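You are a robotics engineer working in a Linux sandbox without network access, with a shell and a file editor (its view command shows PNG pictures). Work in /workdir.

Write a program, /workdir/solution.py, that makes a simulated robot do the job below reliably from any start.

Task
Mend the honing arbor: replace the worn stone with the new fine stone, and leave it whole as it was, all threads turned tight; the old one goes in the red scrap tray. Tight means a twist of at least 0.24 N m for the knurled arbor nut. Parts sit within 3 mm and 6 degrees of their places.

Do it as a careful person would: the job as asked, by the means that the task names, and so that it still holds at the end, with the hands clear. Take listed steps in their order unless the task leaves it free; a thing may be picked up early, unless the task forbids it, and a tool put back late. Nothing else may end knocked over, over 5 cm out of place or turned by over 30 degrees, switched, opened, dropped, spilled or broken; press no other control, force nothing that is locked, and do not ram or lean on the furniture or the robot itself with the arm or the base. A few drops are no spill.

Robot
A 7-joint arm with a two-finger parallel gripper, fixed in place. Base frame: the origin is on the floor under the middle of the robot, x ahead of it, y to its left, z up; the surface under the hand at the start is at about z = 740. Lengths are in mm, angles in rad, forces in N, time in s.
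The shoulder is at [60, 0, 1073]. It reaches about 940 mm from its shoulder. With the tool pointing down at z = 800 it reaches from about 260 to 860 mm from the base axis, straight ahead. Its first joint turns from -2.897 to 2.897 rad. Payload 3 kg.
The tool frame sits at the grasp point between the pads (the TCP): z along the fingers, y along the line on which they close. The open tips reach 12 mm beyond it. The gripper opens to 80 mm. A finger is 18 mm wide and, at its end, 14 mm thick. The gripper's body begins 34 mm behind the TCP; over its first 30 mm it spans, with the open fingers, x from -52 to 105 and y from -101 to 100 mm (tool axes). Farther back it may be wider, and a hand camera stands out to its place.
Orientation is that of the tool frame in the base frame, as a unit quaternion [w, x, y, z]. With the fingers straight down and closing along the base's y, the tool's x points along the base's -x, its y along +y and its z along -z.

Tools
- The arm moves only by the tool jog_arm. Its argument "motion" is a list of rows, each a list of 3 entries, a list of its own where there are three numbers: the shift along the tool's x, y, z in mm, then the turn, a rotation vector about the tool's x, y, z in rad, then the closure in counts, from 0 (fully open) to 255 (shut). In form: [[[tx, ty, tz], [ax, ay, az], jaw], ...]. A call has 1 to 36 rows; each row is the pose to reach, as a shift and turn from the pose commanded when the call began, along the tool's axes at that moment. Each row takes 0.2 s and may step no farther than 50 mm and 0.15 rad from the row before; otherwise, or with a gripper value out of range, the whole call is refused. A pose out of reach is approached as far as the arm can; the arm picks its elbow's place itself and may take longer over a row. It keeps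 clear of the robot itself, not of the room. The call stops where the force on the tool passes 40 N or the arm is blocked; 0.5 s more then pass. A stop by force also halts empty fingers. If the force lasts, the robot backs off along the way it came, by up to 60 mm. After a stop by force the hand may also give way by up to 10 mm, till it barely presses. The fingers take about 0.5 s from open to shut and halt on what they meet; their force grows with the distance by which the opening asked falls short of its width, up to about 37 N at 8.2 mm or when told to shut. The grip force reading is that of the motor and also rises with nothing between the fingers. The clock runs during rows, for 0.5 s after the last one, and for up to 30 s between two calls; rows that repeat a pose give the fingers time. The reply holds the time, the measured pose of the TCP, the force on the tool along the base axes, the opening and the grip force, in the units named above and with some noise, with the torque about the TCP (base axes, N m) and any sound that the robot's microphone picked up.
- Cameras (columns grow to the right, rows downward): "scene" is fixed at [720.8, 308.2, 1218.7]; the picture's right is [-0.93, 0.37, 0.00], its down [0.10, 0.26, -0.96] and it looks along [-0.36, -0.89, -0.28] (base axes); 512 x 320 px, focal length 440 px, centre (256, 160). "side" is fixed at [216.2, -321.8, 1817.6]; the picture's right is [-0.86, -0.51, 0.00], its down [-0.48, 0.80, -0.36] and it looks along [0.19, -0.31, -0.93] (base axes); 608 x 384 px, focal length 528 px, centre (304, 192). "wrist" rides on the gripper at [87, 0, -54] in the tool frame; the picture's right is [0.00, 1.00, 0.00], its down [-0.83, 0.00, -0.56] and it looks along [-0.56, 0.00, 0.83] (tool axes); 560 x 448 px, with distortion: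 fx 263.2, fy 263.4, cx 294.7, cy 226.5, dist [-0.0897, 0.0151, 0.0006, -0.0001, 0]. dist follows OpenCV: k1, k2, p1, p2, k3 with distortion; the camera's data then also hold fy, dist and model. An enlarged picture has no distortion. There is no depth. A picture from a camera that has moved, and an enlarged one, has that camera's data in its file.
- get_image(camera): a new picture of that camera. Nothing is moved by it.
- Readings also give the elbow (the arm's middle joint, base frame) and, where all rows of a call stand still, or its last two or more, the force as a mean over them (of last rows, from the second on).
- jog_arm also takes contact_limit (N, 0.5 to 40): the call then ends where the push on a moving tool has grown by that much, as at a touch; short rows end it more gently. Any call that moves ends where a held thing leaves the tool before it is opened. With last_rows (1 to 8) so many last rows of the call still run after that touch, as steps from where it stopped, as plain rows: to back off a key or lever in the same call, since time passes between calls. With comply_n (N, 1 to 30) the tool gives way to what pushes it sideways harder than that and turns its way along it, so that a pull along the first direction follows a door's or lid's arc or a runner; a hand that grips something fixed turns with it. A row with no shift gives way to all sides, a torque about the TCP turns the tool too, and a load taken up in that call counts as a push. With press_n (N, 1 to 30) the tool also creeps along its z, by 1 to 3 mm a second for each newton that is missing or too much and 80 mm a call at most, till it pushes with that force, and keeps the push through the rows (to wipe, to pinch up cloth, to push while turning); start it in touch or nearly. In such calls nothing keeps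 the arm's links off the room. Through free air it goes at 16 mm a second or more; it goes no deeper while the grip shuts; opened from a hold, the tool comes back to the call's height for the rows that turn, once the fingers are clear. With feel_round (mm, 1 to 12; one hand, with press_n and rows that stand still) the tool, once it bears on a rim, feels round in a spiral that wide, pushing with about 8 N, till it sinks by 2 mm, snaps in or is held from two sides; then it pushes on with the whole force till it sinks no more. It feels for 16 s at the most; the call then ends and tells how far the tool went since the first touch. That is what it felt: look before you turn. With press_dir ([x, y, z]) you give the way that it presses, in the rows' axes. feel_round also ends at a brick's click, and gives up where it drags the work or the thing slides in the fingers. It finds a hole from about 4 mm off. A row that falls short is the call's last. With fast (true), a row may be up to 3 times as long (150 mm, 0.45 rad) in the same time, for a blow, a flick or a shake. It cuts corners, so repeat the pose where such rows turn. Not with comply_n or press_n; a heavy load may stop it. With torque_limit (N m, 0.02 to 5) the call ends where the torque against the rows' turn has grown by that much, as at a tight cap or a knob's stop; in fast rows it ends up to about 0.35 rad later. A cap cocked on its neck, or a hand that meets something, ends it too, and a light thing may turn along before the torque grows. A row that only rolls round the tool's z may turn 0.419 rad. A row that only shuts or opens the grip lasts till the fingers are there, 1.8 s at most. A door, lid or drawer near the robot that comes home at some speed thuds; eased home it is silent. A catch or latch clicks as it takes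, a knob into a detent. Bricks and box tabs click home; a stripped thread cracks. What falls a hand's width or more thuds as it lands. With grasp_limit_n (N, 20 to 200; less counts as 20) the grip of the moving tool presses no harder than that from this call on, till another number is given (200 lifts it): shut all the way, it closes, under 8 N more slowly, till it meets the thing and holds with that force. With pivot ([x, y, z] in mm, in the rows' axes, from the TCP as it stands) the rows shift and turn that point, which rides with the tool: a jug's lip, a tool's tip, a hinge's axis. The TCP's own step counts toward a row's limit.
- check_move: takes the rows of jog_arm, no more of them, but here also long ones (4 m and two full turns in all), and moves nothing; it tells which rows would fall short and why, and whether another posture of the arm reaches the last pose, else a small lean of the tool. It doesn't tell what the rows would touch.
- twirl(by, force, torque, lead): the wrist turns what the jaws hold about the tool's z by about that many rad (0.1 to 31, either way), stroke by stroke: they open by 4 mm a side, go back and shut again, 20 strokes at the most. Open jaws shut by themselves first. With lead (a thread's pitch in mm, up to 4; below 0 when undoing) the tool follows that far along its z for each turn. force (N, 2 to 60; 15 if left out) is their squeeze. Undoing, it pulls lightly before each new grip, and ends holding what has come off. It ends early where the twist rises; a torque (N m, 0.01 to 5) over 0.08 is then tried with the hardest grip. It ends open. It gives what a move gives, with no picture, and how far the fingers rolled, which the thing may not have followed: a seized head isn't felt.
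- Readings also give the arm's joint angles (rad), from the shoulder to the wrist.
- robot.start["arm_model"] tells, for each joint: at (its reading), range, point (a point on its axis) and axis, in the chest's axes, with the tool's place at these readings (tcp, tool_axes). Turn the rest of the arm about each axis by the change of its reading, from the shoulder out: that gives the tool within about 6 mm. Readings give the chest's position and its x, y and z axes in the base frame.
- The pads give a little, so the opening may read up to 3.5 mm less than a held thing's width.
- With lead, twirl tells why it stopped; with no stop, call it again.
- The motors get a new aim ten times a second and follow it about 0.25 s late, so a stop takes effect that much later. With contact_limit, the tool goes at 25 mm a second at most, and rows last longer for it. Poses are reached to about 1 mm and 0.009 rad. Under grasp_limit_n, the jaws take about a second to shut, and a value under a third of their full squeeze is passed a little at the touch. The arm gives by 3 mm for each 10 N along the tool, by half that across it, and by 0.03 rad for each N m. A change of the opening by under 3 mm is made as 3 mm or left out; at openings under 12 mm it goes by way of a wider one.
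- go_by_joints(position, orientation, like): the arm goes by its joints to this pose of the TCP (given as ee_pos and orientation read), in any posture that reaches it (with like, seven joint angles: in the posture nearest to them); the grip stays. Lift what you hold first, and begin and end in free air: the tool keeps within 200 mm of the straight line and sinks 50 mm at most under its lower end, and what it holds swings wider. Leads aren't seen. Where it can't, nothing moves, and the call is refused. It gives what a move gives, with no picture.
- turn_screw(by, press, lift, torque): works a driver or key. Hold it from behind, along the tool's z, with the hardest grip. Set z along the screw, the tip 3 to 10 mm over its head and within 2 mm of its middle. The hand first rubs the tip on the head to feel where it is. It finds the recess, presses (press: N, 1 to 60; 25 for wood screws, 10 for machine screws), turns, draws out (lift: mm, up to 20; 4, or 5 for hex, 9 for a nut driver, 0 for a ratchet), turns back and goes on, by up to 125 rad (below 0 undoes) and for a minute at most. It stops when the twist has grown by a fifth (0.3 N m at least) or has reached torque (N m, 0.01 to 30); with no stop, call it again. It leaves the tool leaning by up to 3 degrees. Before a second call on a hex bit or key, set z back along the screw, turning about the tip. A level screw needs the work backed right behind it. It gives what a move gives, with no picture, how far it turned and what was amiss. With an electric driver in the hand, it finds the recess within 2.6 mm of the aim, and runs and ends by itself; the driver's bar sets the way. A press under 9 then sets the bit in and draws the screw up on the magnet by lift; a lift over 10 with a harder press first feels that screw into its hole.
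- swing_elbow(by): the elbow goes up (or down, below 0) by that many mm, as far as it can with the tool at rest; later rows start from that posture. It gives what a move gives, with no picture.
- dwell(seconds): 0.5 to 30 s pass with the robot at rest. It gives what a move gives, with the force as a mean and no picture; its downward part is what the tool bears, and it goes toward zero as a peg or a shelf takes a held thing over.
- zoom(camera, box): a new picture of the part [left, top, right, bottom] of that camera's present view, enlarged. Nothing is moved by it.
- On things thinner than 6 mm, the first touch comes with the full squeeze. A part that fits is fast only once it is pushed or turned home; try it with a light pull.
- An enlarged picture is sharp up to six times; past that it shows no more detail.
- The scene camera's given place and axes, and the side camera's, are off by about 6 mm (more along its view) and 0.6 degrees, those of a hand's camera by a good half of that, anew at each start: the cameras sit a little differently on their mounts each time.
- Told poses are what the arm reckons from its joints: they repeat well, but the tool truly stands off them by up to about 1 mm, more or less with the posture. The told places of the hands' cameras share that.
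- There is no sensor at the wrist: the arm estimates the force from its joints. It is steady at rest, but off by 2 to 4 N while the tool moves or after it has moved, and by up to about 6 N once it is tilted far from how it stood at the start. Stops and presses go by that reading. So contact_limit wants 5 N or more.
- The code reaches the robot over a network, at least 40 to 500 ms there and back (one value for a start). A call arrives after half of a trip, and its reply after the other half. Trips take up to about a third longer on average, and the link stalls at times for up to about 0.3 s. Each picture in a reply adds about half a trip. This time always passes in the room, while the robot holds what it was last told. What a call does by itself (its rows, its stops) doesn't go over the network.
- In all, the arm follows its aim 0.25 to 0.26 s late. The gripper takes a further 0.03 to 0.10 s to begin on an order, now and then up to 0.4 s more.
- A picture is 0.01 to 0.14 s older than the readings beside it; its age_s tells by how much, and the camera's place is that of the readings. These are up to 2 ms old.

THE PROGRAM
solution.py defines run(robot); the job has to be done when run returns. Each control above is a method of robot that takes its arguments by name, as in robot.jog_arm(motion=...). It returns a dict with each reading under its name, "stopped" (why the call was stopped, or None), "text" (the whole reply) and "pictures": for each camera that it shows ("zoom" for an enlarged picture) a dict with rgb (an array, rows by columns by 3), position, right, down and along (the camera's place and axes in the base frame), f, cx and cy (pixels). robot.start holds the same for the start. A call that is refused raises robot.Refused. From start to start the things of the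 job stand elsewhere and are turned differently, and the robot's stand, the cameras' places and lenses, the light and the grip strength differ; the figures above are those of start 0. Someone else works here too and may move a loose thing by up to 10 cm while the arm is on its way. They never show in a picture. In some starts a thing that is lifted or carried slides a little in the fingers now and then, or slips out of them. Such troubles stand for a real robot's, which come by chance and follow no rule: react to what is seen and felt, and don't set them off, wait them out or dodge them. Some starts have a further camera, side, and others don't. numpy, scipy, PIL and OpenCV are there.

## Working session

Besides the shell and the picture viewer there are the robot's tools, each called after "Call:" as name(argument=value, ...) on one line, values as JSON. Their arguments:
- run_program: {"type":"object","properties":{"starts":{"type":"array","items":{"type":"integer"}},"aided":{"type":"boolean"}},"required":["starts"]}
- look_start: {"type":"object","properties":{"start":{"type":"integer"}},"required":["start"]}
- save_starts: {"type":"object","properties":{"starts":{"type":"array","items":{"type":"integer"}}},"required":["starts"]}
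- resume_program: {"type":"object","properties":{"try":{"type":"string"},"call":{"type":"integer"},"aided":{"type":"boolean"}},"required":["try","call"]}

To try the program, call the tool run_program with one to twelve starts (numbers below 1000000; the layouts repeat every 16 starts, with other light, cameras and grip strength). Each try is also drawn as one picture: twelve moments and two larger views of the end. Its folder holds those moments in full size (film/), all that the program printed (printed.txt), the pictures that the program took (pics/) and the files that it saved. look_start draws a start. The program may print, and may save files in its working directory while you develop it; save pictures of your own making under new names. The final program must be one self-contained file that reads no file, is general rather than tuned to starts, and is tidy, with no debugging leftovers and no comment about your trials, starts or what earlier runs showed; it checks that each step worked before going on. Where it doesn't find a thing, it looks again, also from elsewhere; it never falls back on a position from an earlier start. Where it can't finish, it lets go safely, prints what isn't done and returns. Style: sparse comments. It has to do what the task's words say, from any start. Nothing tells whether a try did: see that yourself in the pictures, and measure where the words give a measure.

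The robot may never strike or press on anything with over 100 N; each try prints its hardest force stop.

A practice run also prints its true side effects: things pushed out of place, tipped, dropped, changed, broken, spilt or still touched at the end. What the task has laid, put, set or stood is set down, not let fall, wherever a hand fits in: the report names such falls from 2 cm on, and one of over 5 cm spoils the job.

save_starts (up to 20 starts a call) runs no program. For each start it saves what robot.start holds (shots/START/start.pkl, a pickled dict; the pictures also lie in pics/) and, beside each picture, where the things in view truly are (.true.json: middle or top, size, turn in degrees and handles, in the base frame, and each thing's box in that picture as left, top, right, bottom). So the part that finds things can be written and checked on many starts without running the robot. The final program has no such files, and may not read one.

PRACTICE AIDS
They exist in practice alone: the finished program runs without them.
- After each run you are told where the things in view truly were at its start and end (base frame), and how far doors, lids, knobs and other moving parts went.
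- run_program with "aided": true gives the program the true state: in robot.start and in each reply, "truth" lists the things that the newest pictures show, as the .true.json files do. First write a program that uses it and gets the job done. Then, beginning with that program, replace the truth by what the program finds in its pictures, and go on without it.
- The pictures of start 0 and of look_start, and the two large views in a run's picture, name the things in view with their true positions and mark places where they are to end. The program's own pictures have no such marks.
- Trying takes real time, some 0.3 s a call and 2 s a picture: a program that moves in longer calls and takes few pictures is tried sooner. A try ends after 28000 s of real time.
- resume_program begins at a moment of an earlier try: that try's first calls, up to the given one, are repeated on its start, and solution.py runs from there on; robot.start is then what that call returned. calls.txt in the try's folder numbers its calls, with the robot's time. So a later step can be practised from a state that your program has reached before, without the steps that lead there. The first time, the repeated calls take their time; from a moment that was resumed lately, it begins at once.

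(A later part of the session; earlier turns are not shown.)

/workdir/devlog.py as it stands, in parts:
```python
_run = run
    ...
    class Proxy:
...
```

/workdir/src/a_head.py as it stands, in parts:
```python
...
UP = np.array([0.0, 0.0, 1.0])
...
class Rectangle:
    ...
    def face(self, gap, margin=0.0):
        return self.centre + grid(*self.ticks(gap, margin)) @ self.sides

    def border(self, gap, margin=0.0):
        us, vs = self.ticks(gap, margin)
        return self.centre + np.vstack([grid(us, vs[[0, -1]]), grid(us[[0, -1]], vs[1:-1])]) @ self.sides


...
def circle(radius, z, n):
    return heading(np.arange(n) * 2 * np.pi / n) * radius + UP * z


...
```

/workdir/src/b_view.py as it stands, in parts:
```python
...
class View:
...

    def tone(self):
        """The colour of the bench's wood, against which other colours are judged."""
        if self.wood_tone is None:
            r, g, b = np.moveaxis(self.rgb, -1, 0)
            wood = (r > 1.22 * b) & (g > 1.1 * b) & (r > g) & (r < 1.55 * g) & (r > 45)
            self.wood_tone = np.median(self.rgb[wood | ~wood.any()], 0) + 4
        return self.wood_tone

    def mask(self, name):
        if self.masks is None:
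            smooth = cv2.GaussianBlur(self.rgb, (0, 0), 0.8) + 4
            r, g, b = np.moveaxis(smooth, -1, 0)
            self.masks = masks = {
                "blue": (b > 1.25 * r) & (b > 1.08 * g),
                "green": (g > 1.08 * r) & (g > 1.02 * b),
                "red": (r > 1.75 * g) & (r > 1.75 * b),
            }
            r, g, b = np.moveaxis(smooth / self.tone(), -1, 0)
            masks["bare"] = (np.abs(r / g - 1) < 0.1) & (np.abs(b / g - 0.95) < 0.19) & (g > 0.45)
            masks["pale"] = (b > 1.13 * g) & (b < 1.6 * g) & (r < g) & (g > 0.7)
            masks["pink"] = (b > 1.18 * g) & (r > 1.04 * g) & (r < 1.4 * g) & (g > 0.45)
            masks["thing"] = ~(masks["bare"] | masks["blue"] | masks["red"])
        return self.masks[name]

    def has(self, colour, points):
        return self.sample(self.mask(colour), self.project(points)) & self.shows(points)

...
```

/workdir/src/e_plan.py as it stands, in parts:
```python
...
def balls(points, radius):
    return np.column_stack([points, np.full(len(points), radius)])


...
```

```bash
cd /workdir && cat src/c_find.py src/d_arm.py
```

```text
# ---------------------------------------------------------------- finding things

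def arbor_likeness(view, feet):
    """How much the picture looks like the arbor standing on each foot point, from 0 to 1."""
    front = (view.eye - feet) * [1, 1, 0]
    front = (front / (norm(front)[:, None] + 1e-6))[:, None]
    left = np.cross(UP, front)

    def share(name, radius, z, angles):
        a = np.radians(angles)[:, None]
        return view.share(name, feet[:, None] + radius * (np.cos(a) * front + np.sin(a) * left) + z * UP)

    plate = share("blue", 45, 13, [-130, -100, -70, -40, 0, 40, 70, 100, 130])
    stone = share("green", 28, 80, [-50, -25, 0, 25, 50])
    bench = share("wood", 108, 0, [-120, -90, -60, -30, 0, 30, 60, 90, 120])
    return np.cbrt(plate * stone * bench)


def spot_arbor(views):
    """The arbor's rough foot point, or None."""
    def best(feet):
        scores = np.array([arbor_likeness(view, feet) for view in views])
        total = (scores ** 3).sum(0)
        top = feet[total.argmax()]
        near = (total >= 0.85 * total.max()) & (norm(feet - top) < 40)
        return feet[near].mean(0), scores[:, total.argmax()].max()

    feet = grid(span(1000, 9), span(1000, 9), [NOMINAL_BENCH])
    feet = feet[(norm(feet[:, :2]) > 300) & (norm(feet[:, :2]) < 1000)]
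    foot, _ = best(feet)
    foot, score = best(foot + grid(span(30, 2), span(30, 2), [0]))
    return foot if score > 0.55 else None


def calibrate(views, foot):
    """The wrist camera's mount and the arbor's foot, from views of the whole arbor from several sides."""
    shape = arbor_shape([WORN, FLANGE, SLEEVE, NUT])
    spread = np.array([4.0] * 3 + [0.007] * 3 + [20, 20, 0.05])
    rows, seen = [np.diag(1 / spread)], [np.zeros(9)]
    for view in views:
        view.remount(np.zeros(6))
        ray = foot + UP * NUT.seat - view.eye
        frame = np.array([view.axes[:, 0], np.cross(ray, view.axes[:, 0]), ray])
        frame /= norm(frame)[:, None]
        place, _ = sweep(view, shape, foot, grid(span(21, 1.5), span(21, 1.5), span(12, 6)) @ frame, blur=3.0)
        place, _ = sweep(view, shape, place, grid(span(2, 0.4), span(2, 0.4), span(8, 2)) @ frame)
        effect = np.hstack([-view.axes, -np.cross(view.axes.T, ray).T, np.eye(3)])
        weight = frame / np.array([[0.7], [0.7], [4.0]])
        rows.append(weight @ effect)
        seen.append(weight @ (place - foot))
    rough = np.linalg.lstsq(np.vstack(rows), np.concatenate(seen), rcond=None)[0]

    def pose_of(x, i):
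        views[i].remount(rough[:6] + x[:6])
        return foot + rough[6:] + x[6:9] + x[9 + 3 * i:12 + 3 * i], np.eye(3)

    x, found = fit_edges(views, shape, pose_of, [*spread, *[0.2] * 3 * len(views)])
    return rough[:6] + x[:6], foot + rough[6:] + x[6:9], found


CELL = 2.5


def cells_round(middle, reach=500.0):
    ticks = span(reach, CELL)
    return (middle + grid(ticks, ticks, [0])).reshape(len(ticks), len(ticks), 3)


def patches(cells, marked, smallest, largest):
    """The cells of each marked patch whose area is in the range, largest first."""
    labels, _ = ndimage.label(ndimage.binary_opening(ndimage.binary_closing(marked), np.ones((2, 2))))
    areas = np.bincount(labels.ravel()) * CELL ** 2
    return [cells[labels == i] for i in np.argsort(-areas) if i > 0 and smallest < areas[i] < largest]


def find_box(view, colour, height, cells):
    """The top of the largest low box of a colour that stands on the cells, or None."""
    marked = view.has(colour, cells) & view.has(colour, cells + UP * height)
    for patch in patches(cells, marked, 4000, 30000):
        (x, y), size, angle = cv2.minAreaRect(patch[:, :2].astype(np.float32))
        if min(size) > 100 and max(size) > 125:
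            return Rectangle(np.array([x, y, patch[0, 2] + height]), heading(np.radians([angle, angle + 90])),
                             np.array(size) / 2)
    return None


def find_card(view, cells, facing):
    """The face of the instruction card, which leans back from about the given way, or None."""
    def card_at(centre, angle):
        back = heading(angle)
        sides = np.array([np.cross(UP, back), back * np.cos(CARD_SLOPE) + UP * np.sin(CARD_SLOPE)])
        return Rectangle(centre, sides, CARD_HALVES)

    def likeness(card, shifts, band):
        inside, outside = (view.share("pale", shifts[:, None] + card.border(3 * band, margin))
                           for margin in (band, -band))
        return inside - outside

    pale = patches(cells, view.has("pale", cells), 8000, np.inf)
    if not pale:
        return None
    centre, angle = pale[0].mean(0) + UP * CARD_HALVES[1] * np.sin(CARD_SLOPE), facing
    for step, angle_step in ((30, 0.16), (12, 0.06), (5, 0.02)):
        shifts = grid(span(5 * step, step), span(5 * step, step), [0])
        angles = angle + span(6 * angle_step, angle_step)
        scores = np.array([likeness(card_at(centre, a), shifts, 1.3 * step) for a in angles])
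        i, j = np.unravel_index(scores.argmax(), scores.shape)
        centre, angle = centre + shifts[j], angles[i]
    return card_at(centre, angle)


def blobs(cells, marked, radius):
    """Places where marked cells gather in a spot of about that radius, the likeliest first."""
    density = marked.astype(np.float32)
    spots = cv2.GaussianBlur(density, (0, 0), 0.6 * radius / CELL) - cv2.GaussianBlur(density, (0, 0), 1.3 * radius / CELL)
    peaks = (spots > 0.1) & (spots == ndimage.maximum_filter(spots, int(2 * radius / CELL)))
    return cells[peaks][np.argsort(-spots[peaks])]


def match(view, part, guesses, reach, spread):
    """Finds a part near one of the guessed lies; gives its lie and the share of its edges seen.

    The rows of reach span the shifts to try; spread is the doubt left in the middle and the tip."""
    shape = loose_shape(part)
    step = max(4 / view.scale(guesses[0].centre), 0.7)
    blur = 0.7 * step * view.scale(guesses[0].centre)
    shifts = grid(*(span(1, step / length) for length in norm(reach))) @ reach
    swept = [sweep(view, shape, guess.centre, shifts, guess.axes, blur) for guess in guesses]
    best = int(np.argmax([score for _, score in swept]))

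    def lie_of(x):
        return Lie(swept[best][0] + x[:3], guesses[best].tip + [x[3], x[4], 0])

    x, found = fit_edges([view], shape, lambda x, _: (lie_of(x).centre, lie_of(x).axes), spread)
    return lie_of(x), found[0]


# ---------------------------------------------------------------- the arm
# A pose is (x, y, z, swing, lean). At swing 0 the hand's camera points away from the
# shoulder; lean tips the fingers toward the camera's side and so raises the camera.

CAMERA_OUT, CAMERA_IN = 0.0, -np.pi
OPEN, SHUT = 0, 255


def pose(point, swing, lean=0.0):
    return np.array([*point, swing, lean], float)


def raised(p, z):
    p = np.array(p, float)
    p[..., 2] = z
    return p


def jaw_for(opening):
    return int(np.clip(round(255 * (1 - opening / 80)), 0, SHUT))


class Arm:
    def __init__(self, robot):
        self.robot = robot
        model = robot.start["arm_model"]
        chest = np.array(robot.start["chest position"])
        self.zero = np.array(model["at"])
        self.limits = np.array(model["range"])
        self.pivots = np.array(model["point"]) + chest
        self.spindles = np.array(model["axis"]) / norm(np.array(model["axis"]))[:, None]
        self.shoulder = self.pivots[1]
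        self.jaw = OPEN
        self.mount = np.zeros(6)
        self.wood_tone = None
        self.take(robot.start)
        self.home = self.aim = (self.tcp, self.axes)
        lens = View(robot.start["pictures"]["wrist"])
        self.lens_offset = (lens.eye - self.tcp) @ lens.axes

    def take(self, reply):
        w, x, y, z = reply["orientation"]
        self.tcp = np.array(reply["ee_pos"], float)
        self.axes = Rotation.from_quat([x, y, z, w]).as_matrix()
        self.joints = np.array(reply["joint angles"])
        self.force = np.array(reply["contact_force"])
        self.twist = reply["wrist_torque"][2]
        self.opening = reply["grip_width"]

    def azimuth(self, point):
        return np.arctan2(point[..., 1] - self.shoulder[1], point[..., 0] - self.shoulder[0])

    def outward(self, point):
        return heading(self.azimuth(point))

    def reach(self, point):
        return norm(point[..., :2] - self.shoulder[:2])

    def ahead(self, p):
        return heading(self.azimuth(p) + p[..., 3])

    def axes_of(self, p):
        ahead, lean = self.ahead(p), p[..., 4:]
        x = ahead * np.cos(lean) + UP * np.sin(lean)
        z = ahead * np.sin(lean) - UP * np.cos(lean)
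        return np.stack([x, np.cross(z, x), z], -1)

    @property
    def pose(self):
        x, y, z = self.axes.T
        swing = wrap(np.arctan2(y[0], -y[1]) - self.azimuth(self.tcp) + 2.2) - 2.2
        return pose(self.tcp, swing, np.arctan2(x[2], -z[2]))

    def forward(self, joints):
        """For rows of joint angles: each joint's place and axis, the TCP and the tool's axes."""
        rot, shift = np.tile(np.eye(3), (len(joints), 1, 1)), np.zeros((len(joints), 3))
        places, spindles = [], []
        for pivot, spindle, angle in zip(self.pivots, self.spindles, (joints - self.zero).T):
            places.append(rot @ pivot + shift)
            spindles.append(rot @ spindle)
            skew = np.cross(np.eye(3), spindle)
            once = rot.reshape(-1, 3) @ skew
            sin, cos = np.sin(angle)[:, None, None], np.cos(angle)[:, None, None]
            rot = rot + sin * once.reshape(rot.shape) + (1 - cos) * (once @ skew).reshape(rot.shape)
            shift = places[-1] - rot @ pivot
        return np.stack(places, 1), np.stack(spindles, 1), rot @ self.home[0] + shift, rot @ self.home[1]

    def follow(self, joints, poses, rounds=3):
        """The least joint motion toward each pose, and by how much it falls short."""
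        wanted = self.axes_of(poses)
        for i in range(rounds + 1):
            places, spindles, tcp, axes = self.forward(joints)
            error = np.hstack([poses[:, :3] - tcp, 150 * np.cross(axes, wanted, axis=1).sum(2)])
            if i == rounds:
                return joints, norm(error)
            jt = np.concatenate([np.cross(spindles, tcp[:, None] - places), 300 * spindles], 2)
            step = (jt @ np.linalg.solve(jt.transpose(0, 2, 1) @ jt + 60 * np.eye(6), error[..., None]))[..., 0]
            step /= np.maximum(1, np.abs(step).max(1, keepdims=True) / 0.3)
            joints = np.clip(joints + step, self.limits[:, 0] + 0.03, self.limits[:, 1] - 0.03)
            joints[:, 3] = np.maximum(joints[:, 3], 0.55)

    def clearance(self, joints, opening, balls, load=0.0):
        """For rows of joint angles: how near hand, wrist and a load of that radius come to the balls."""
        places, spindles, tcp, axes = self.forward(joints)
        centres = balls[:, :3].astype(np.float32)
        local = ((centres - tcp[:, None]) @ axes).astype(np.float32)
        gaps = norm(local) - load if load else np.inf
        for low, high in hand_boxes(opening).astype(np.float32):
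            gaps = np.minimum(gaps, norm(local - np.clip(local, low, high)))
        back, side, elbow, wrist = -axes[:, :, 2], spindles[:, 5], places[:, 3], places[:, 5]
        forearm = wrist + 0.35 * (elbow - wrist)
        for a, b, radius in ((tcp + 125 * back, tcp + 207 * back, 48), (tcp + 207 * back, wrist, 57),
                             (wrist + 50 * side, wrist + 85 * side, 62), (wrist + 80 * side, forearm + 40 * side, 60),
                             (wrist, elbow, 57)):
            rod, to = (b - a)[:, None].astype(np.float32), centres - a[:, None].astype(np.float32)
            t = np.clip((to * rod).sum(-1, keepdims=True) / (rod ** 2).sum(-1, keepdims=True), 0, 1)
            gaps = np.minimum(gaps, norm(to - t * rod) - radius)
        return (gaps - balls[:, 3]).min(1)

    def jog(self, rows, bound=False, **options):
        """Runs rows of (shift, turn) and gives the reason if they were cut short.

        A hand that is bound to something fixed stands off its aim, which is then reckoned."""
        motion = [[np.asarray(shift, float).tolist(), np.asarray(spin, float).tolist(), self.jaw]
                  for shift, spin in rows]
        reply = self.robot.jog_arm(motion=motion, **options)
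        self.take(reply)
        stopped = reply["stopped"] or ("out of reach" if "out of reach" in reply["text"] else None)
        if bound and not stopped:
            place, axes = self.aim
            self.aim = (place + axes @ rows[-1][0], axes @ turn(rows[-1][1]))
        else:
            self.aim = (self.tcp, self.axes)
        return stopped

    def move(self, goal, step=35.0, **options):
        """Goes straight to a pose; gives the reason if it was stopped."""
        while True:
            start, (place, axes) = self.pose, self.aim
            askew = rotvec(axes @ self.axes_of(start).T)
            spin = goal[3] - start[3] + wrap(self.azimuth(goal) - self.azimuth(start))
            angle = np.hypot(spin, goal[4] - start[4]) + norm(askew)
            n = int(max(norm(goal[:3] - start[:3]) / step, angle / 0.12)) + 1
            shares = np.arange(1, min(n, 36) + 1)[:, None] / n
            poses = start + shares * (goal - start)
            turns = rotvec(axes.T @ turn((1 - shares) * askew) @ self.axes_of(poses))
            stopped = self.jog(list(zip((poses[:, :3] - place) @ axes, turns)), **options)
            if stopped or n <= 36:
                return stopped

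    def swing_round(self, goal):
        """Goes to a pose on an arc round the shoulder."""
        start = self.pose
        angles = [self.azimuth(p) for p in (start, goal)]
        radii = [self.reach(p) for p in (start, goal)]
        for t in np.linspace(0, 1, int(abs(angles[1] - angles[0]) / 0.9) + 2)[1:]:
            p = start + t * (goal - start)
            p[:2] = (self.shoulder + np.interp(t, [0, 1], radii) * heading(np.interp(t, [0, 1], angles)))[:2]
            self.move(p)

    def roll_room(self, way):
        """How far the tool can turn about its z that way (1 or -1)."""
        joint = abs(self.limits[6, int(way > 0)] - self.joints[6]) - 0.15
        return max(min(joint, way * (self.pose[3] + 2.3) + 2.8), 0)

    def press(self, force, **options):
        return self.jog([(np.zeros(3), np.zeros(3))] * 4, press_n=force, press_dir=(-UP @ self.axes).tolist(),
                        **options)

    def roll(self, angle, lead=0.0, step=0.35, **options):
        """Turns about the tool's z, following a thread of the given lead."""
        angles = np.linspace(0, angle, int(abs(angle) / step) + 2)[1:]
        return self.jog([(UP * a * lead / (2 * np.pi), UP * a) for a in angles], **options)

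    def grip(self, jaw):
        self.jaw = jaw
        self.jog([(np.zeros(3), np.zeros(3))] * 2, bound=jaw == SHUT)

    def rest(self):
        self.take(self.robot.dwell(seconds=0.5))

    def view_of(self, picture):
        axes = np.column_stack([picture[k] for k in ("right", "down", "along")])
        picture = dict(picture, position=self.tcp + axes @ self.lens_offset)
        return View(picture, self.mount, (self.tcp, self.axes, self.opening), self.wood_tone)

    def look(self):
        self.rest()
        return self.view_of(self.robot.get_image(camera="wrist")["pictures"]["wrist"])

    def zoom(self, point, radius):
        """An enlarged wrist picture of a ball round the point."""
        self.rest()
        lens = View(self.robot.start["pictures"]["wrist"], self.mount)
        as_at_start = self.home[0] + self.home[1] @ ((point - self.tcp) @ self.axes)
        half = np.clip(lens.focal[0] * radius / norm(as_at_start - lens.eye), 45, 200) * np.array([1.25, 1])
        middle = np.clip(lens.project(as_at_start), half, lens.size - half)
        box = [int(v) for v in (*(middle - half), *(middle + half))]
        return self.view_of(self.robot.zoom(camera="wrist", box=box)["pictures"]["zoom"])
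```

```bash
cd /workdir && cat src/e_plan.py devlog.py dev.py build.sh
```

```text
# ---------------------------------------------------------------- planning

SWINGS = np.radians(np.arange(30, -286, -15))
LEANS = np.radians([-24, -16, -9, -4, 0, 4, 9, 16, 23, 30, 36, 42, 45])
CARRY = 212.0
HOVER = 50.0
MARGIN = 2.0


def balls(points, radius):
    return np.column_stack([points, np.full(len(points), radius)])


def part_balls(part, lie):
    half = part.height / 2
    return balls(lie.centre + circle(part.radius - 0.7 * half, 0, 14) @ lie.axes.T, half + 2)


def gape(part):
    return 2 * part.radius + 20


def grasp_poses(arm, part, lie, swings, leans, shallow=0):
    """Poses that put the pads on a part's wall: down to its floor, or shallow, on its upper near side."""
    floor = lie.centre[2] - depth(part, norm(lie.tip))
    tips = 9 * np.abs(np.sin(leans)) + 12 * np.cos(leans)
    points = lie.centre - 0.17 * part.radius * np.sin(leans)[:, None] * heading(arm.azimuth(lie.centre) + swings)
    points -= np.outer(shallow, 4 * arm.outward(lie.centre))
    points[:, 2] = np.maximum(floor + tips + 1.4 + shallow * (part.height - 10), lie.centre[2])
    return np.column_stack([points, swings, leans])


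def poses_with(arm, offsets, points, swings, leans):
    """Poses that bring the offsets, given in the tool frame, to the points."""
    poses = np.column_stack([np.broadcast_to(points, (len(swings), 3)), swings, np.broadcast_to(leans, len(swings))])
    for _ in range(3):
        poses[:, :3] = points - (arm.axes_of(poses) @ offsets[..., None])[..., 0]
    return poses


def over(goals, bench):
    """The poses from which goals are reached straight down; at the arbor these lie over the shaft."""
    z = goals[..., 2]
    return raised(goals, np.where(z > bench + SPACER.seat, np.maximum(z, bench + CARRY), z + HOVER))


class Planner:
    """Weighs goals for the hand, and ways to them, against obstacles given as balls."""

    def __init__(self, arm, bench, obstacles, opening, load=0.0):
        self.arm, self.bench, self.obstacles, self.opening, self.load = arm, bench, obstacles, opening, load

    def ways(self, goals):
        """Three ways to each goal: straight, over the arbor, and that with the hand upright between."""
        def high(p):
            return raised(p, np.maximum(p[:, 2], self.bench + CARRY))

        def upright(p):
            p = high(p) * [1, 1, 1, 1, 0]
            p[:, :3] -= self.arm.outward(p) * np.maximum(self.arm.reach(p) - 740, 0)[:, None]
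            return p

        start = np.tile(self.arm.pose, (len(goals), 1))
        return [np.array(way) for way in ([start, goals], [start, high(start), high(goals), goals],
                                          [start, high(start), upright(start), upright(goals), high(goals), goals])]

    def trace(self, way, step):
        """The arm's postures along ways, and the most by which it falls short on each."""
        postures, worst = [np.tile(self.arm.joints, (way.shape[1], 1))], 0
        for a, b in zip(way, way[1:]):
            for poses in np.linspace(a, b, int(norm((b - a) * [1, 1, 1, 150, 200]).max() / step) + 2)[1:]:
                joints, short = self.arm.follow(postures[-1], poses)
                postures.append(joints)
                worst = np.maximum(worst, short)
        return np.array(postures), worst

    def weigh(self, goals, near):
        """For each way and goal a cost, infinite where the hand can't come down clear of the near obstacles."""
        arm, hovers, costs = self.arm, over(goals, self.bench), []
        near = near[norm(near[:, :2] - goals[:, :2].mean(0)) < 400]
        for way in self.ways(hovers):
            postures, worst = self.trace(way, 60)
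            joints, gaps = postures[-1], np.where(worst < 3, 25.0, 0.0)
            for poses in np.linspace(hovers, goals, 3):
                joints, short = arm.follow(joints, poses, rounds=6)
                gaps[short > 0.5] = 0
                free = gaps >= MARGIN
                if free.any() and len(near):
                    gaps[free] = np.minimum(gaps[free], arm.clearance(joints[free], self.opening, near))
            slack = np.minimum(joints - arm.limits[:, 0], arm.limits[:, 1] - joints).min(1)
            strain = np.maximum(0.25 - slack, 0) + np.maximum(0.9 - joints[:, 3], 0)
            effort = 2 * np.abs(joints[:, 4]) + np.abs(goals[:, 3] - arm.pose[3]) + len(way) / 2
            costs.append(np.where(gaps >= MARGIN, 30 * strain + effort - gaps, np.inf))
        return np.array(costs)

    def choose(self, goals, costs):
        """The cheapest goal that has a clear way: its index and the poses up to the one over it, or None."""
        ways = self.ways(over(goals, self.bench))
        for kind, index in zip(*np.unravel_index(np.argsort(costs, None)[:90], costs.shape)):
            if np.isinf(costs[kind, index]):
                break
            postures, worst = self.trace(ways[kind][:, [index]], 15)
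            gaps = self.arm.clearance(postures[:, 0], max(self.opening, self.arm.opening), self.obstacles, self.load)
            if worst[0] < 2 and gaps[-1] > 0 and gaps.min() >= min(10, gaps[0] - 1, gaps[-1] - 1):
                return index, ways[kind][1:, index]
        return None




_run = run
def run(robot):
    import pickle, os, time, builtins
    log = []
    notes = open('notes.txt', 'w')
    def keep(name, kw, o):
        o2 = {k: v for k, v in o.items() if k != 'pictures'}
        o2['pictures'] = {c: dict(p, rgb=cv2.imencode('.png', p['rgb'])[1]) for c, p in o.get('pictures', {}).items()}
        log.append((name, kw, o2))
        st = o.get('stopped')
        if st and 'as much as' not in st: print('STOP', st[:150])
        snd = [l for l in o.get('text', '').splitlines() if l.startswith(('sound', 'heard'))]
        if snd: print('SOUND', snd)
    class Proxy:
        start = robot.start
        Refused = robot.Refused
        def __getattr__(self, name):
            def call(**kw):
                o = getattr(robot, name)(**kw)
                keep(name, kw, o)
                return o
            return call
    def say(*a):
        t = [o['time'] for _, _, o in log if o.get('time') is not None][-1]
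        builtins.print(f'[{len(log) - 1}|{t:.0f}]', *a, file=notes, flush=True)
        if str(a[0])[:2] in ('Tr', 'St', 'Do', 'Th'): builtins.print(f'[{len(log) - 1}]', *a)
    globals()['print'] = say
    keep('start', {}, robot.start)
    np.set_printoptions(precision=2, suppress=True, linewidth=200)
    jobs = []
    init = Job.__init__
    def spy(self, r):
        init(self, r); jobs.append(self)
    Job.__init__ = spy
    try:
        _run(Proxy())
    finally:
        pickle.dump(log, open('log.pkl', 'wb'))
        j = jobs[0]
        pickle.dump(dict(mount=j.arm.mount, tone=j.arm.wood_tone, foot=j.foot, lens=j.arm.lens_offset,
                         **{k: vars(getattr(j, k)) for k in ('plate', 'tray', 'card') if getattr(j, k)}), open('state.pkl', 'wb'))
import glob,pickle,json,sys
exec(''.join(open(f).read() for f in sorted(glob.glob('/workdir/src/*.py'))))
def qR(q): return Rotation.from_quat([q[1],q[2],q[3],q[0]]).as_matrix()
def ld(f): return pickle.load(open(f,'rb'))
def truth(s):
    th={}
    for k in (s,s%16,s%16+16):
      for f in glob.glob(f'/workdir/shots/{k}/pics/*.true.json'):
        for t in json.load(open(f))['things']: th[t['name']]=t
    return th
def canvas(v,sc=2): return cv2.resize(v.rgb[:,:,::-1].astype(np.uint8),None,fx=sc,fy=sc,interpolation=cv2.INTER_CUBIC)
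def dots(im,v,P,col=(0,255,0),sc=2,r=1):
    for u in v.project(np.asarray(P,float).reshape(-1,3)): cv2.circle(im,tuple(int(round(k)) for k in ((u+.5)*sc-.5)*16),16*r,col,-1,cv2.LINE_AA,4)
def tile(ims,n,out='/workdir/v/a.png',sc=1):
    ims=[cv2.resize(i,None,fx=sc,fy=sc,interpolation=cv2.INTER_AREA) for i in ims]
    H=max(i.shape[0] for i in ims);W=max(i.shape[1] for i in ims);R=(len(ims)+n-1)//n
    M=np.zeros((R*H,n*W,3),np.uint8)
    for k,i in enumerate(ims): M[k//n*H:k//n*H+i.shape[0],k%n*W:k%n*W+i.shape[1]]=i
    cv2.imwrite(out,M)
np.set_printoptions(precision=2,suppress=True,linewidth=170)
def ldlog(run,s='*'):
    L=ld(glob.glob(f'/workdir/runs/{run:03d}_start{s}/log.pkl')[0])
    hand=None
    for n,kw,o in L:
        if 'ee_pos' in o: hand=(np.array(o['ee_pos']),qR(o['orientation']),o['grip_width'])
        o['hand']=hand
    return L
def lview(L,i,m=np.zeros(6),cam=None,tone=1.0):
    o=L[i][2]; cam=cam or list(o['pictures'])[0]; p=o['pictures'][cam]
    w=cam=='wrist' or L[i][1].get('camera')=='wrist'
    return View(dict(p,rgb=cv2.imdecode(p['rgb'],1)),m if w else np.zeros(6),o['hand'] if w else None,tone)
def startof(run): return int(glob.glob(f'/workdir/runs/{run:03d}_*')[0].split('start')[1])
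class FakeRobot:
    def __init__(s,start): s.start=start

S8=[1,2,3,4,5,7,9,10,12,14,15,16]
CARDS={1:(819,734,-37),2:(782,754,-34),3:(788,760,-58),4:(795,788,-32),5:(273,1008,0),7:(1119,-149,-99),9:(828,772,-52),10:(531,-852,-140),12:(1026,-158,-104),14:(897,677,-37),15:(1065,-111,-100),0:(588,-827,-127)}
class Run:
    def __init__(s,run,st):
        s.L=ldlog(run,st); s.S=ld(f'/workdir/runs/{run:03d}_start{st}/state.pkl'); s.foot=s.S['foot']
    def view(s,i):
        o=s.L[i][2]; p=list(o['pictures'].values())[0]; ax=np.column_stack([p[k] for k in ('right','down','along')])
        return View(dict(p,rgb=cv2.imdecode(p['rgb'],1),position=o['hand'][0]+ax@s.S['lens']),s.S['mount'],o['hand'],s.S['tone'])
    def track(s,name,a=0,b=None,all=False):
        last=None
        for i,(n,kw,o) in list(enumerate(s.L))[a:b]:
            t=[t for t in o.get('truth') or [] if t['name']==name]
            cur=(t[-1]['centre'],t[-1].get('tilt')) if t else None
            if all or (t and (last is None or norm(np.array(cur[0])-last[0])>3)):
                print(i,n,o.get('time'),o['hand'][0],o['hand'][2],cur,(o.get('stopped') or '')[:60]); last=cur or last
def outline(im,v,part,lie,col=(0,255,0),sc=1):
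    P,_,_=loose_shape(part).edges(v,lie.centre,lie.axes); dots(im,v,lie.centre+P@lie.axes.T,col,sc)
cd /workdir; cat src/*.py > solution.py; [ "$1" = final ] || cat devlog.py >> solution.py; python3 -m py_compile solution.py; wc -l solution.py
```

```bash
cd /workdir && cat src/f_job.py
```

```text
# ---------------------------------------------------------------- the job

SEEN = 0.45
UPRIGHT = np.zeros(1)


@dataclass
class Hold:
    """A part in the hand: its middle in the tool frame and the lean at which it is level."""
    part: Part
    centre: np.ndarray
    lean: float


class Job:
    def __init__(self, robot):
        self.robot = robot
        self.arm = Arm(robot)
        self.foot = self.plate = self.tray = self.card = self.hold = None
        self.cells = self.bare = None
        self.lies = {}

    # ---- what is where

    @property
    def bench(self):
        return self.foot[2]

    def seat(self, part):
        return Lie(self.foot + UP * (part.seat + part.height / 2), LEVEL)

    def on_shaft(self, lie):
        return norm((lie.centre - self.foot)[:2]) < 8 and lie.centre[2] > self.bench + SPACER.seat

    def floor_at(self, point):
        if self.plate.holds(point):
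            return self.bench + PLATE_TOP
        return self.bench + (TRAY_FLOOR if self.tray.holds(point) else 0)

    def held_lie(self):
        here = self.arm.pose
        return Lie(self.arm.tcp + self.arm.axes @ self.hold.centre, self.arm.ahead(here) * (self.hold.lean - here[4]))

    def note_hold(self, part, lie):
        here = self.arm.pose
        self.hold = Hold(part, (lie.centre - self.arm.tcp) @ self.arm.axes * [1, 0, 1],
                         here[4] + lie.tip @ self.arm.ahead(here))

    def obstacles(self, without=None, above=-np.inf):
        groups = [balls(self.foot + np.outer(heights, UP), radius) for heights, radius in
                  (([35, 50, 60], 22), (range(90, 145, 5), 8), (range(146, 162, 3), 6))]
        groups += [balls(self.foot + circle(18, 20, 10), 12), balls(self.plate.face(12, 3) - UP * 6, 7),
                   balls(self.tray.border(5) - UP * 3, 5)]
        if self.card:
            groups.append(balls(self.card.face(22), 16))
        lies = {COARSE: self.seat(COARSE), SPACER: self.seat(SPACER), **self.lies}
        groups += [part_balls(part, lie) for part, lie in lies.items() if part != without]
        found = np.vstack(groups)
        return found[found[:, 2] + found[:, 3] > above + 5]

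    # ---- moving

    def planner(self, opening):
        return Planner(self.arm, self.bench, self.obstacles(), opening, self.hold.part.radius if self.hold else 0)

    def move(self, goal, **options):
        """Moves, and tells whether something was in the way."""
        stopped = self.arm.move(goal, **options)
        self.check_hold(stopped)
        return stopped

    def check_hold(self, stopped):
        if self.hold is None:
            return
        if stopped:
            self.arm.grip(SHUT)
        part = self.hold.part
        if self.arm.opening < 2 * part.radius - 6:
            self.hold = None
            self.lies.pop(part, None)
            self.arm.grip(OPEN)
            self.rise()
            self.locate(part)
            raise Mishap(f"the {part.name} slipped out of the fingers")

    def travel(self, way):
        for goal in way:
            if norm((goal - self.arm.pose) * [1, 1, 1, 100, 100]) > 2 and self.move(goal):
                raise Mishap("the arm was stopped on its way")

    def settle(self, goal):
        for _ in range(3):
            miss = self.arm.pose - goal
            if norm(miss[:3]) < 0.4 and norm(miss[3:]) < 0.01:
                return
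            self.move(goal, step=10)

    def rise(self):
        here = self.arm.pose
        if here[2] < self.bench + CARRY - 2 and self.move(over(here, self.bench), step=8):
            raise Mishap("the hand was held back on its way up")

    # ---- looking

    def seek_arbor(self):
        """The arbor's rough foot and a view of the bench before it."""
        def look_at(point):
            arm.swing_round(pose(point - 190 * arm.outward(point) + UP * 340, CAMERA_IN))
            view = arm.look()
            return spot_arbor([view]), view

        arm = self.arm
        foot = spot_arbor([arm.view_of(picture) if name == "wrist" else View(picture)
                           for name, picture in self.robot.start["pictures"].items()])
        azimuths = arm.azimuth(arm.tcp) + np.array([0, -0.6, 0.6, -1.2, 1.2, -1.8, 1.8])
        guesses = [at_height(arm.shoulder + 700 * heading(a), NOMINAL_BENCH) for a in azimuths if abs(a) < 2.4]
        for guess in guesses if foot is None else [foot, *guesses]:
            foot, view = look_at(guess)
            if foot is not None and norm(foot - guess) > 60:
                foot, view = look_at(foot)
            if foot is not None:
                return foot, view
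        raise Trouble("the arbor was not found")

    def measure_arbor(self):
        """Finds the arbor's axis and the camera's mount by eye, and the height by touching the nut."""
        arm = self.arm
        foot, overview = self.seek_arbor()
        views = []
        for swing in np.radians([-270, -180, -90, 0]):
            arm.move(pose(foot + UP * CARRY, swing))
            views.append(arm.zoom(foot + UP * 135, 58))
        mount, foot, found = calibrate(views, foot)
        print('calibrated', mount, foot, found)
        if np.median(found) < 0.35:
            raise Mishap("the arbor was not made out from near")
        touch = NUT.seat + NUT.height + 12.4
        arm.grip(SHUT)
        arm.move(pose(foot + UP * (touch + 8), CAMERA_OUT), step=5, contact_limit=8)
        touched = arm.move(pose(foot + UP * (touch - 20), CAMERA_OUT), step=1.2, contact_limit=6)
        rise = arm.tcp[2] - foot[2] - touch
        arm.move(pose(foot + UP * (CARRY + rise), CAMERA_OUT))
        print('rise', rise)
        if not touched:
            raise Mishap("the nut was not felt where it was seen")
        mount[:3] += rise * views[0].told_axes[2]
        arm.mount, self.foot = mount, foot + UP * rise
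        arm.wood_tone = overview.tone()
        overview.remount(mount)
        self.cells = cells_round(self.foot)
        self.bare = overview.has("bare", self.cells)
        self.lies = {part: self.seat(part) for part in (WORN, FLANGE, SLEEVE, NUT)}

    def lookouts(self):
        """Goes from one pose to the next in which the camera looks down on the bench, and gives its views."""
        out = self.arm.outward(self.foot)
        for ahead, aside in ((0, 0), (-60, 170), (-60, -170), (-200, 0), (-150, 380), (-150, -380)):
            point = self.foot + ahead * out + aside * np.cross(UP, out) + UP * 340
            plan = self.planner(80).choose(pose(point, CAMERA_OUT, 0.55 + ahead / 700)[None], np.arange(3.0)[:, None])
            if plan:
                self.arm.jaw = OPEN
                self.travel(plan[1])
                yield self.arm.look()

    def survey(self):
        """Finds the arbor's plate, the tray, the card and the bare bench."""
        for view in self.lookouts():
            self.bare |= view.has("bare", self.cells)
            self.card = find_card(view, self.cells, self.arm.azimuth(self.foot)) or self.card
            self.plate = self.plate or find_box(view, "blue", PLATE_TOP, cells_round(self.foot, 120))
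            tray = find_box(view, "red", TRAY_RIM, self.cells)
            if tray and self.plate:
                self.tray = tray
                return
        raise Mishap("the scrap tray was not found")

    def see_on_shaft(self, part):
        """The part's lie if it is on the shaft, at whatever height, else None."""
        travel = (SHAFT_TOP - part.seat) / 2
        middle = Lie(self.seat(part).centre + UP * (travel - 1), LEVEL)
        view = self.arm.zoom(middle.centre, part.radius + travel + 12)
        lie, found = match(view, part, [middle], np.diag([1, 1, travel + 1]), [0.7, 0.7, 2, 0.003, 0.003])
        print('on shaft?', part.name, lie.centre - self.seat(part).centre, round(found, 2))
        return lie if found > SEEN and lie.centre[2] > self.seat(part).centre[2] - 3.5 else None

    def see_loose(self, part, point):
        """The part's lie if it is near the point, flat or tipped, else None."""
        def guess(tip):
            return Lie(at_height(point, self.floor_at(point) + depth(part, norm(tip))), tip)

        view = self.arm.zoom(point, part.radius + 35)
        lie, found = match(view, part, [guess(LEVEL)], 22 * np.eye(3)[:2], [3, 3, 0.3, 0.003, 0.003])
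        print('loose?', part.name, lie.centre, round(found, 2))
        if found < SEEN + 0.1:
            tips = [tilt * heading(a) for tilt in (0.3, 0.7, 1.15, np.pi / 2) for a in span(np.pi, np.pi / 8)[1:]]
            guesses = [g for g in map(guess, tips) if g.axes[:, 2] @ (view.eye - g.centre) > -20]
            tipped, tipped_found = match(view, part, guesses, 14 * np.eye(3)[:2], [3, 3, 2, 0.15, 0.15])
            print('tipped?', part.name, tipped.centre, tipped.tip, round(tipped_found, 2))
            if tipped_found > max(found + 0.1, SEEN + 0.05):
                lie, found = tipped, tipped_found
        pink = view.share("pink", lie.centre + grid(*[span(0.8 * part.radius, 3)] * 2, [0])) > 0.12
        return lie if found > SEEN and pink == (part == FINE) else None

    def search(self, part, near):
        """Looks for a part all over the bench, from as many places as it takes."""
        self.lies.pop(part, None)
        for view in self.lookouts():
            cells = cells_round(at_height(view.eye, self.bench + 12), 600)
            marked = view.has("thing", cells) & ~arbor_shape([]).hides(view.eye - self.foot, cells - self.foot)
            spots = [spot for spot in blobs(cells, marked, part.radius)[:16]
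                     if all(norm(spot - lie.centre) > 20 for lie in self.lies.values())]
            for spot in sorted(spots, key=lambda spot: norm((spot - near)[:2]))[:6]:
                lie = self.see_loose(part, spot)
                if lie:
                    return lie
        raise Trouble(f"the {part.name} was not found")

    def locate(self, part):
        if part not in self.lies:
            seat_free = all(not self.on_shaft(lie) or other.seat < part.seat for other, lie in self.lies.items())
            at_arbor = seat_free and norm((self.arm.tcp - self.foot)[:2]) < 25
            self.lies[part] = (at_arbor and self.see_on_shaft(part)) or self.search(part, self.arm.tcp)
        return self.lies[part]

    def confirm(self, part):
        """Looks at a part from near; tells whether it still is where it was thought to be."""
        was = self.lies[part]
        if self.on_shaft(was):
            lie = self.see_on_shaft(part) or was
        else:
            lie = self.see_loose(part, was.centre)
        self.lies[part] = lie or self.search(part, was.centre)
        return lie and norm(lie.centre - was.centre) < 4 and norm(np.cross(lie.axes[:, 2], was.axes[:, 2])) < 0.15

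    def see_hold(self):
        """Measures how the part sits in the fingers."""
        arm, part = self.arm, self.hold.part
        view = arm.zoom(self.held_lie().centre, part.radius + 22)
        self.check_hold(None)
        was = self.held_lie()
        guesses = [Lie(was.centre, was.tip + arm.ahead(arm.pose) * tilt) for tilt in span(0.36, 0.09)]
        lie, found = match(view, part, guesses, 12 * arm.axes.T[::2], [4, 4, 4, 0.1, 0.1])
        if found > SEEN:
            self.note_hold(part, lie)
        print('hold', part.name, (lie.centre - arm.tcp) @ arm.axes, 'moved', (lie.centre - was.centre) @ arm.axes, np.degrees(lie.tip), round(found, 2))

    # ---- handling

    def grasps(self, part, lie):
        """Ways to grip a part: rows of (swing, lean, shallow), the leans at which it would be level, and costs."""
        swings = SWINGS
        if norm(lie.tip) > 0.1:
            toward = np.arctan2(lie.tip[1], lie.tip[0]) - self.arm.azimuth(lie.centre)
            swings = wrap(toward) + np.pi * np.arange(-2, 2)
            swings = swings[(swings < SWINGS[0]) & (swings > SWINGS[-1])]
        leans = UPRIGHT if part == NUT and self.on_shaft(lie) else LEANS
        grasps = grid(swings, leans, [0] if self.on_shaft(lie) else [0, 1])
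        poses = grasp_poses(self.arm, part, lie, *grasps.T)
        levels = poses[:, 4] + self.arm.ahead(poses) @ lie.tip
        near = self.obstacles(part, above=lie.centre[2] - depth(part, norm(lie.tip)))
        return grasps, levels, self.planner(gape(part)).weigh(poses, near) + 8 * np.abs(levels) + 20 * grasps[:, 2]

    def drag(self, part):
        """Draws a ring that the hand can't grip to a freer place, with a fingertip in its bore."""
        arm, start = self.arm, self.lies[part].centre
        top = start + UP * part.height / 2
        swings, leans, sides = grid(SWINGS, LEANS[LEANS > 0.39], [-47, 47]).T
        corners = np.column_stack([np.full(len(sides), -9), sides, np.full(len(sides), 12)])
        planner, near = self.planner(80), self.obstacles(part, above=start[2] - part.height / 2)

        def hooks(point):
            return poses_with(arm, corners, point - 4 * UP, swings, leans)

        def in_the_way(shift):
            path = start + np.outer(np.linspace(0, 1, 8), shift)
            low = near[near[:, 2] < top[2] + 12]
            gaps = (norm(path[:, None, :2] - low[:, :2]) - low[:, 3]).min(1) - part.radius
            return gaps.min() < min(gaps[0] - 1, 2)

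        first = planner.weigh(hooks(top), near)
        usable = np.isfinite(first).any(0)
        if not usable.any() or part.marks[0] < 8:
            raise Mishap(f"the hand can't get at the {part.name}")
        swings, leans, corners, first = swings[usable], leans[usable], corners[usable], first[:, usable]
        options = []
        for shift in np.vstack([circle(length, 0, 16) for length in (25, 50, 85)]):
            if not in_the_way(shift):
                costs = np.max([first] + [planner.weigh(hooks(top + k * shift), near) for k in (0.5, 1)], 0)
                if np.isfinite(costs.min()):
                    after = self.grasps(part, Lie(start + shift, LEVEL))[2].min()
                    options.append((min(after, 100 + arm.outward(start) @ shift) + costs.min(), shift, costs))
        _, shift, costs = min(options, key=lambda option: option[0], default=(0, 0, first + np.inf))
        plan = planner.choose(hooks(top), costs)
        if plan is None:
            raise Mishap(f"the hand can't get at the {part.name}")
        index, way = plan
        print('drag', shift, np.degrees([swings[index], leans[index]]), corners[index], costs.min())
        arm.jaw = OPEN
        self.travel(way)
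        if not self.confirm(part):
            return
        top = at_height(self.lies[part].centre, top[2])
        hook, end = hooks(top)[index], hooks(top + shift)[index]
        self.settle(raised(hook, hook[2] + 10))
        self.move(raised(hook, hook[2] - 1), step=1, contact_limit=5)
        print('hooked', arm.tcp - hook[:3], arm.force)
        self.move(raised(end, arm.tcp[2] + 0.5), step=4, contact_limit=12)
        print('dragged', arm.tcp - end[:3], arm.force)
        self.lies[part] = Lie(self.lies[part].centre + (arm.tcp - hook[:3]) * [1, 1, 0], LEVEL)
        self.rise()
        self.confirm(part)

    def approach(self, part, leans):
        """Brings the open hand over a part; gives the pose that grips it."""
        for _ in range(8):
            lie = self.locate(part)
            grasps, levels, costs = self.grasps(part, lie)
            costs += 100 * (np.abs(levels[:, None] - leans).min(1) > 0.04)
            costs += 300 * np.abs(levels - np.clip(levels, LEANS[0], LEANS[-1]))
            plan = self.planner(gape(part)).choose(grasp_poses(self.arm, part, lie, *grasps.T), costs)
            if plan is None:
                self.drag(part)
                continue
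            print('grasp', part.name, grasps[plan[0]] * [57.3, 57.3, 1], costs[:, plan[0]].round(), len(plan[1]), np.isfinite(costs.min(0)).sum())
            self.arm.jaw = jaw_for(gape(part))
            self.travel(plan[1])
            if self.confirm(part):
                return grasp_poses(self.arm, part, self.lies[part], *grasps[[plan[0]]].T)[0]
        raise Mishap(f"the hand did not get at the {part.name}")

    def pick(self, part, leans):
        """Lifts a part from wherever it is, if it can be done so that it is level at one of the leans."""
        arm = self.arm
        goal = self.approach(part, leans)
        self.move(over(goal, self.bench))
        self.move(goal, step=5, contact_limit=8)
        if norm(arm.tcp - goal[:3]) > 3:
            raise Mishap(f"the fingers met something over the {part.name}")
        arm.grip(SHUT)
        print('gripped', part.name, arm.opening, arm.tcp - goal[:3])
        if not -4 < arm.opening - 2 * part.radius < 2:
            raise Mishap(f"the fingers missed the {part.name}")
        self.note_hold(part, self.lies[part])
        if part == NUT and self.on_shaft(self.lies[NUT]):
            self.unscrew()
        del self.lies[part]
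        self.rise()
        self.see_hold()

    def put_poses(self, spots, swings):
        """Poses in which the held part rests on the spots, as level as the hand allows."""
        lean = np.clip(self.hold.lean, LEANS[0], LEANS[-1] + 0.04)
        centres = spots + UP * depth(self.hold.part, self.hold.lean - lean)
        return poses_with(self.arm, self.hold.centre, centres, swings, lean)

    def carry(self, spots):
        """Brings the held part over the best of the spots; gives the pose that sets it down, or None."""
        order, swings = grid(range(len(spots)), SWINGS).T
        spots = spots[order.astype(int)]
        poses, planner = self.put_poses(spots, swings), self.planner(gape(self.hold.part))
        costs = planner.weigh(poses, self.obstacles(above=spots[0, 2])) + order
        plan = planner.choose(poses, costs)
        print('carry', plan and (spots[plan[0]], np.degrees(poses[plan[0], 3:]), costs[:, plan[0]].round(), len(plan[1])))
        if plan is None:
            return None
        self.travel(plan[1])
        self.see_hold()
        return self.put_poses(spots, swings)[plan[0]]

    def let_go(self):
        part = self.hold.part
        self.lies[part], self.hold = self.held_lie(), None
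        self.arm.grip(jaw_for(gape(part)))
        self.rise()

    def set_down(self, spots):
        """Sets the held part on one of the spots; tells whether the hand could get there."""
        part = self.hold.part
        goal = self.carry(spots)
        if goal is None:
            return False
        self.move(over(goal, self.bench))
        if not self.move(raised(goal, goal[2] + 5), step=5, contact_limit=8):
            self.move(raised(goal, goal[2] - 4), step=1.5, contact_limit=6)
        print('set down', part.name, self.arm.tcp - goal[:3])
        if self.arm.tcp[2] > goal[2] + 8:
            self.rise()
            return False
        self.let_go()
        self.confirm(part)
        return True

    def park(self):
        """Sets the held part on a free place of the bench."""
        room = CELL * ndimage.distance_transform_edt(ndimage.binary_closing(self.bare, iterations=2))
        cells, room = self.cells[::10, ::10].reshape(-1, 3), room[::10, ::10].ravel()
        for centre, radius in [(self.tray.centre, 80), *((lie.centre, 30) for lie in self.lies.values())]:
            room = np.minimum(room, norm(cells - centre) - radius)
        costs = (norm((cells - self.arm.tcp)[:, :2]) + 8 * np.maximum(85 - room, 0)
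                 + 3 * np.maximum(np.abs(self.arm.reach(cells) - 630) - 90, 0)
                 + 3 * np.maximum(180 - norm(cells - self.foot), 0))
        costs[room < 45] = np.inf
        for _ in range(6):
            spot = cells[costs.argmin()]
            if np.isfinite(costs.min()) and self.set_down(spot[None]):
                return
            costs[norm(cells - spot) < 70] = np.inf
        raise Mishap(f"no free place was found for the {self.hold.part.name}")

    def slide_on(self):
        """Lowers the held part over the shaft; tells whether it went down to its seat or onto the thread."""
        arm, part = self.arm, self.hold.part
        if part == NUT and abs(self.hold.lean) > 0.05:
            return False
        goal = self.carry((self.foot + UP * part.seat)[None])
        if goal is None or abs(goal[4] - self.hold.lean) > 0.02:
            return False
        top = goal[2] + SHAFT_TOP - part.seat
        home = top - 3 if part == NUT else goal[2] + 2.5
        self.settle(raised(goal, top + 5))
        self.move(raised(goal, top - 9), step=1.5, contact_limit=6)
        print('entered', part.name, arm.tcp - at_height(goal, top), arm.force)
        if arm.tcp[2] > top - 3:
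            self.check_hold(arm.press(6, feel_round=3))
            print('felt round', arm.tcp - at_height(goal, top), arm.force)
        if part != NUT and arm.tcp[2] < top - 3:
            for limit in (6, 9, 12):
                self.move(raised(arm.pose, goal[2] - 3), step=2.5, contact_limit=limit)
                print('slid', part.name, arm.tcp - goal[:3], arm.force)
                if arm.tcp[2] < home:
                    break
        if arm.tcp[2] > home:
            self.rise()
            return False
        if part == NUT:
            self.check_hold(arm.press(5))
            arm.roll(min(1.5, arm.roll_room(1)), press_n=5, pivot=self.hold.centre.tolist())
        self.let_go()
        lie = self.see_on_shaft(part)
        if lie is None:
            del self.lies[part]
            raise Mishap(f"the {part.name} is not on the shaft")
        self.lies[part] = lie
        if part != NUT and lie.centre[2] > self.seat(part).centre[2] + 3:
            raise Mishap(f"the {part.name} is not down on its seat")
        return True

    def deliver(self, part, target, put):
        """Fetches a part for a target lie, taking it anew from the bench until put succeeds."""
        grasps, _, costs = self.grasps(part, target)
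        leans = np.unique(grasps[costs.min(0) < costs.min() + 15, 1])
        print('deliver', part.name, np.degrees(leans))
        if not len(leans):
            raise Mishap(f"the hand can't reach the place for the {part.name}")
        for _ in range(4):
            if self.hold is None:
                self.pick(part, leans)
            if put():
                return
            self.park()
        raise Mishap(f"the {part.name} did not go into its place")

    # ---- the nut

    def regrip_nut(self, way):
        """Takes the nut anew, wound back for a long turn that way; gives its height over its seat."""
        arm = self.arm
        self.hold = None
        arm.grip(jaw_for(2 * NUT.radius + 14))
        arm.roll(-way * arm.roll_room(-way), step=0.41)
        lie = self.see_on_shaft(NUT)
        if lie is None:
            self.lies.pop(NUT, None)
            raise Mishap("the nut is not on the shaft")
        self.lies[NUT] = lie
        self.move(grasp_poses(arm, NUT, lie, arm.pose[3:4], UPRIGHT)[0], step=5)
        arm.grip(SHUT)
        self.note_hold(NUT, lie)
        self.check_hold(None)
        return lie.centre[2] - self.seat(NUT).centre[2]

    def unscrew(self):
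        arm = self.arm
        for _ in range(16):
            height = self.regrip_nut(-1)
            self.check_hold(arm.roll(-arm.roll_room(-1), PITCH, bound=True))
            if height > 7:
                here = arm.pose
                self.move(raised(here, here[2] + 5), step=1, contact_limit=5)
                print('pull', arm.tcp - here[:3], arm.force)
                if arm.tcp[2] > here[2] + 3.5:
                    return
                self.move(here)
        raise Mishap("the nut did not come off")

    def mean_twist(self, steps):
        readings = []
        for _ in range(steps):
            self.arm.roll(0.07, bound=True)
            readings.append(self.arm.twist)
        print('twist', np.array(readings))
        return np.mean(readings)

    def screw_down(self):
        arm = self.arm
        for _ in range(16):
            height = self.regrip_nut(1)
            stopped = arm.roll(arm.roll_room(1), PITCH, bound=True, torque_limit=0.25)
            print('stroke', round(height, 2), stopped)
            self.check_hold(stopped)
            if height < (2 if stopped else 0.6):
                break
        self.regrip_nut(1)
        self.mean_twist(24)
        self.hold = None
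        arm.grip(jaw_for(2 * NUT.radius + 14))
        arm.roll(-1.12)
        self.mean_twist(12)
        self.rise()

    # ---- the steps

    def take_off(self, part):
        if self.hold is None and self.on_shaft(self.locate(part)):
            self.pick(part, UPRIGHT)
        if self.hold:
            self.park()

    def scrap(self):
        if self.hold:
            self.park()
        self.survey()
        middle = at_height(self.tray.centre, self.bench + TRAY_FLOOR)
        shifts = grid([0, -1, 1], [0, -1, 1]) * (self.tray.halves - 47) @ self.tray.sides
        self.deliver(WORN, Lie(middle + UP * WORN.height / 2, LEVEL), lambda: self.set_down(middle + shifts))

    def put_on(self, part):
        self.deliver(part, self.seat(part), self.slide_on)

    def recover(self):
        if self.hold is None:
            self.arm.grip(jaw_for(min(self.arm.opening + 20, 80)))
        if self.foot is not None:
            self.rise()

    def insist(self, step, *arguments):
        for attempt in range(8):
            try:
                if attempt:
                    self.recover()
                return step(*arguments)
            except Mishap as mishap:
                reason = str(mishap)
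                print(f"Trying again: {reason}.")
        raise Trouble(reason)


def run(robot):
    job = Job(robot)
    steps = [("find the arbor", job.measure_arbor), ("look over the bench", job.survey),
             ("find the fine stone", job.locate, FINE)]
    steps += [(f"take off the {part.name}", job.take_off, part) for part in (NUT, SLEEVE, FLANGE)]
    steps += [("lay the worn stone in the scrap tray", job.scrap)]
    steps += [(f"put on the {part.name}", job.put_on, part) for part in (FINE, FLANGE, SLEEVE, NUT)]
    steps += [("tighten the nut", job.screw_down)]
    for done, (_, *step) in enumerate(steps):
        try:
            job.insist(*step)
        except (Trouble, robot.Refused) as trouble:
            print(f"Stopped: {trouble}. Not done: {'; '.join(name for name, *_ in steps[done:])}.")
            return
    print("Done.")
```

```bash
cd /workdir && python3 - <<'E'
import re
p='src/b_view.py'; s=open(p).read()
old=s[s.index('    def tone(self):'):s.index('    def has(self, colour')]
new='''    def tone(self):
        """The colour of the bench's wood, against which faint colours are judged."""
        if self.wood_tone is None:
            wood = self.mask("wood")
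            self.wood_tone = np.median(self.rgb[wood | ~wood.any()], 0) + 4
        return self.wood_tone

    def mask(self, name):
        if self.masks is None:
            smooth = cv2.GaussianBlur(self.rgb, (0, 0), 0.8) + 4
            r, g, b = np.moveaxis(smooth, -1, 0)
            self.masks = masks = {
                "blue": (b > 1.25 * r) & (b > 1.08 * g),
                "green": (g > 1.08 * r) & (g > 1.02 * b),
                "red": (r > 1.75 * g) & (r > 1.75 * b),
                "wood": (r > 1.2 * b) & (g > 1.09 * b) & (r > g) & (r < 1.52 * g) & (r > 49),
            }
            r, g, b = np.moveaxis(smooth / self.tone(), -1, 0)
            masks["bare"] = (np.abs(r / g - 1) < 0.1) & (np.abs(b / g - 0.95) < 0.19) & (g > 0.45)
            masks["pale"] = (b > 1.13 * g) & (b < 1.6 * g) & (r < g) & (g > 0.7)
            masks["pink"] = (b > 1.18 * g) & (r > 1.04 * g) & (r < 1.4 * g) & (g > 0.45)
            masks["thing"] = ~(masks["bare"] | masks["blue"] | masks["red"])
        return self.masks[name]

'''
s=s.replace(old,new); open(p,'w').write(s)
p='src/f_job.py'; s=open(p).read()
s=s.replace('''        groups += [balls(self.foot + circle(18, 20, 10), 12), balls(self.plate.face(12, 3) - UP * 6, 7),
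                   balls(self.tray.border(5) - UP * 3, 5)]
''','''        groups.append(balls(self.foot + circle(18, 20, 10), 12))
        if self.tray:
            groups += [balls(self.plate.face(12, 3) - UP * 6, 7), balls(self.tray.border(5) - UP * 3, 5)]
''')
open(p,'w').write(s)
p='devlog.py'; s=open(p).read()
s=s.replace('''        _run(Proxy())
    finally:''','''        _run(Proxy())
    except Exception as e:
        import traceback
        traceback.print_exc(file=notes); notes.flush(); builtins.print('CRASH', repr(e)[:200])
    finally:''')
open(p,'w').write(s)
E
sh build.sh
```

```text
1414 solution.py
```

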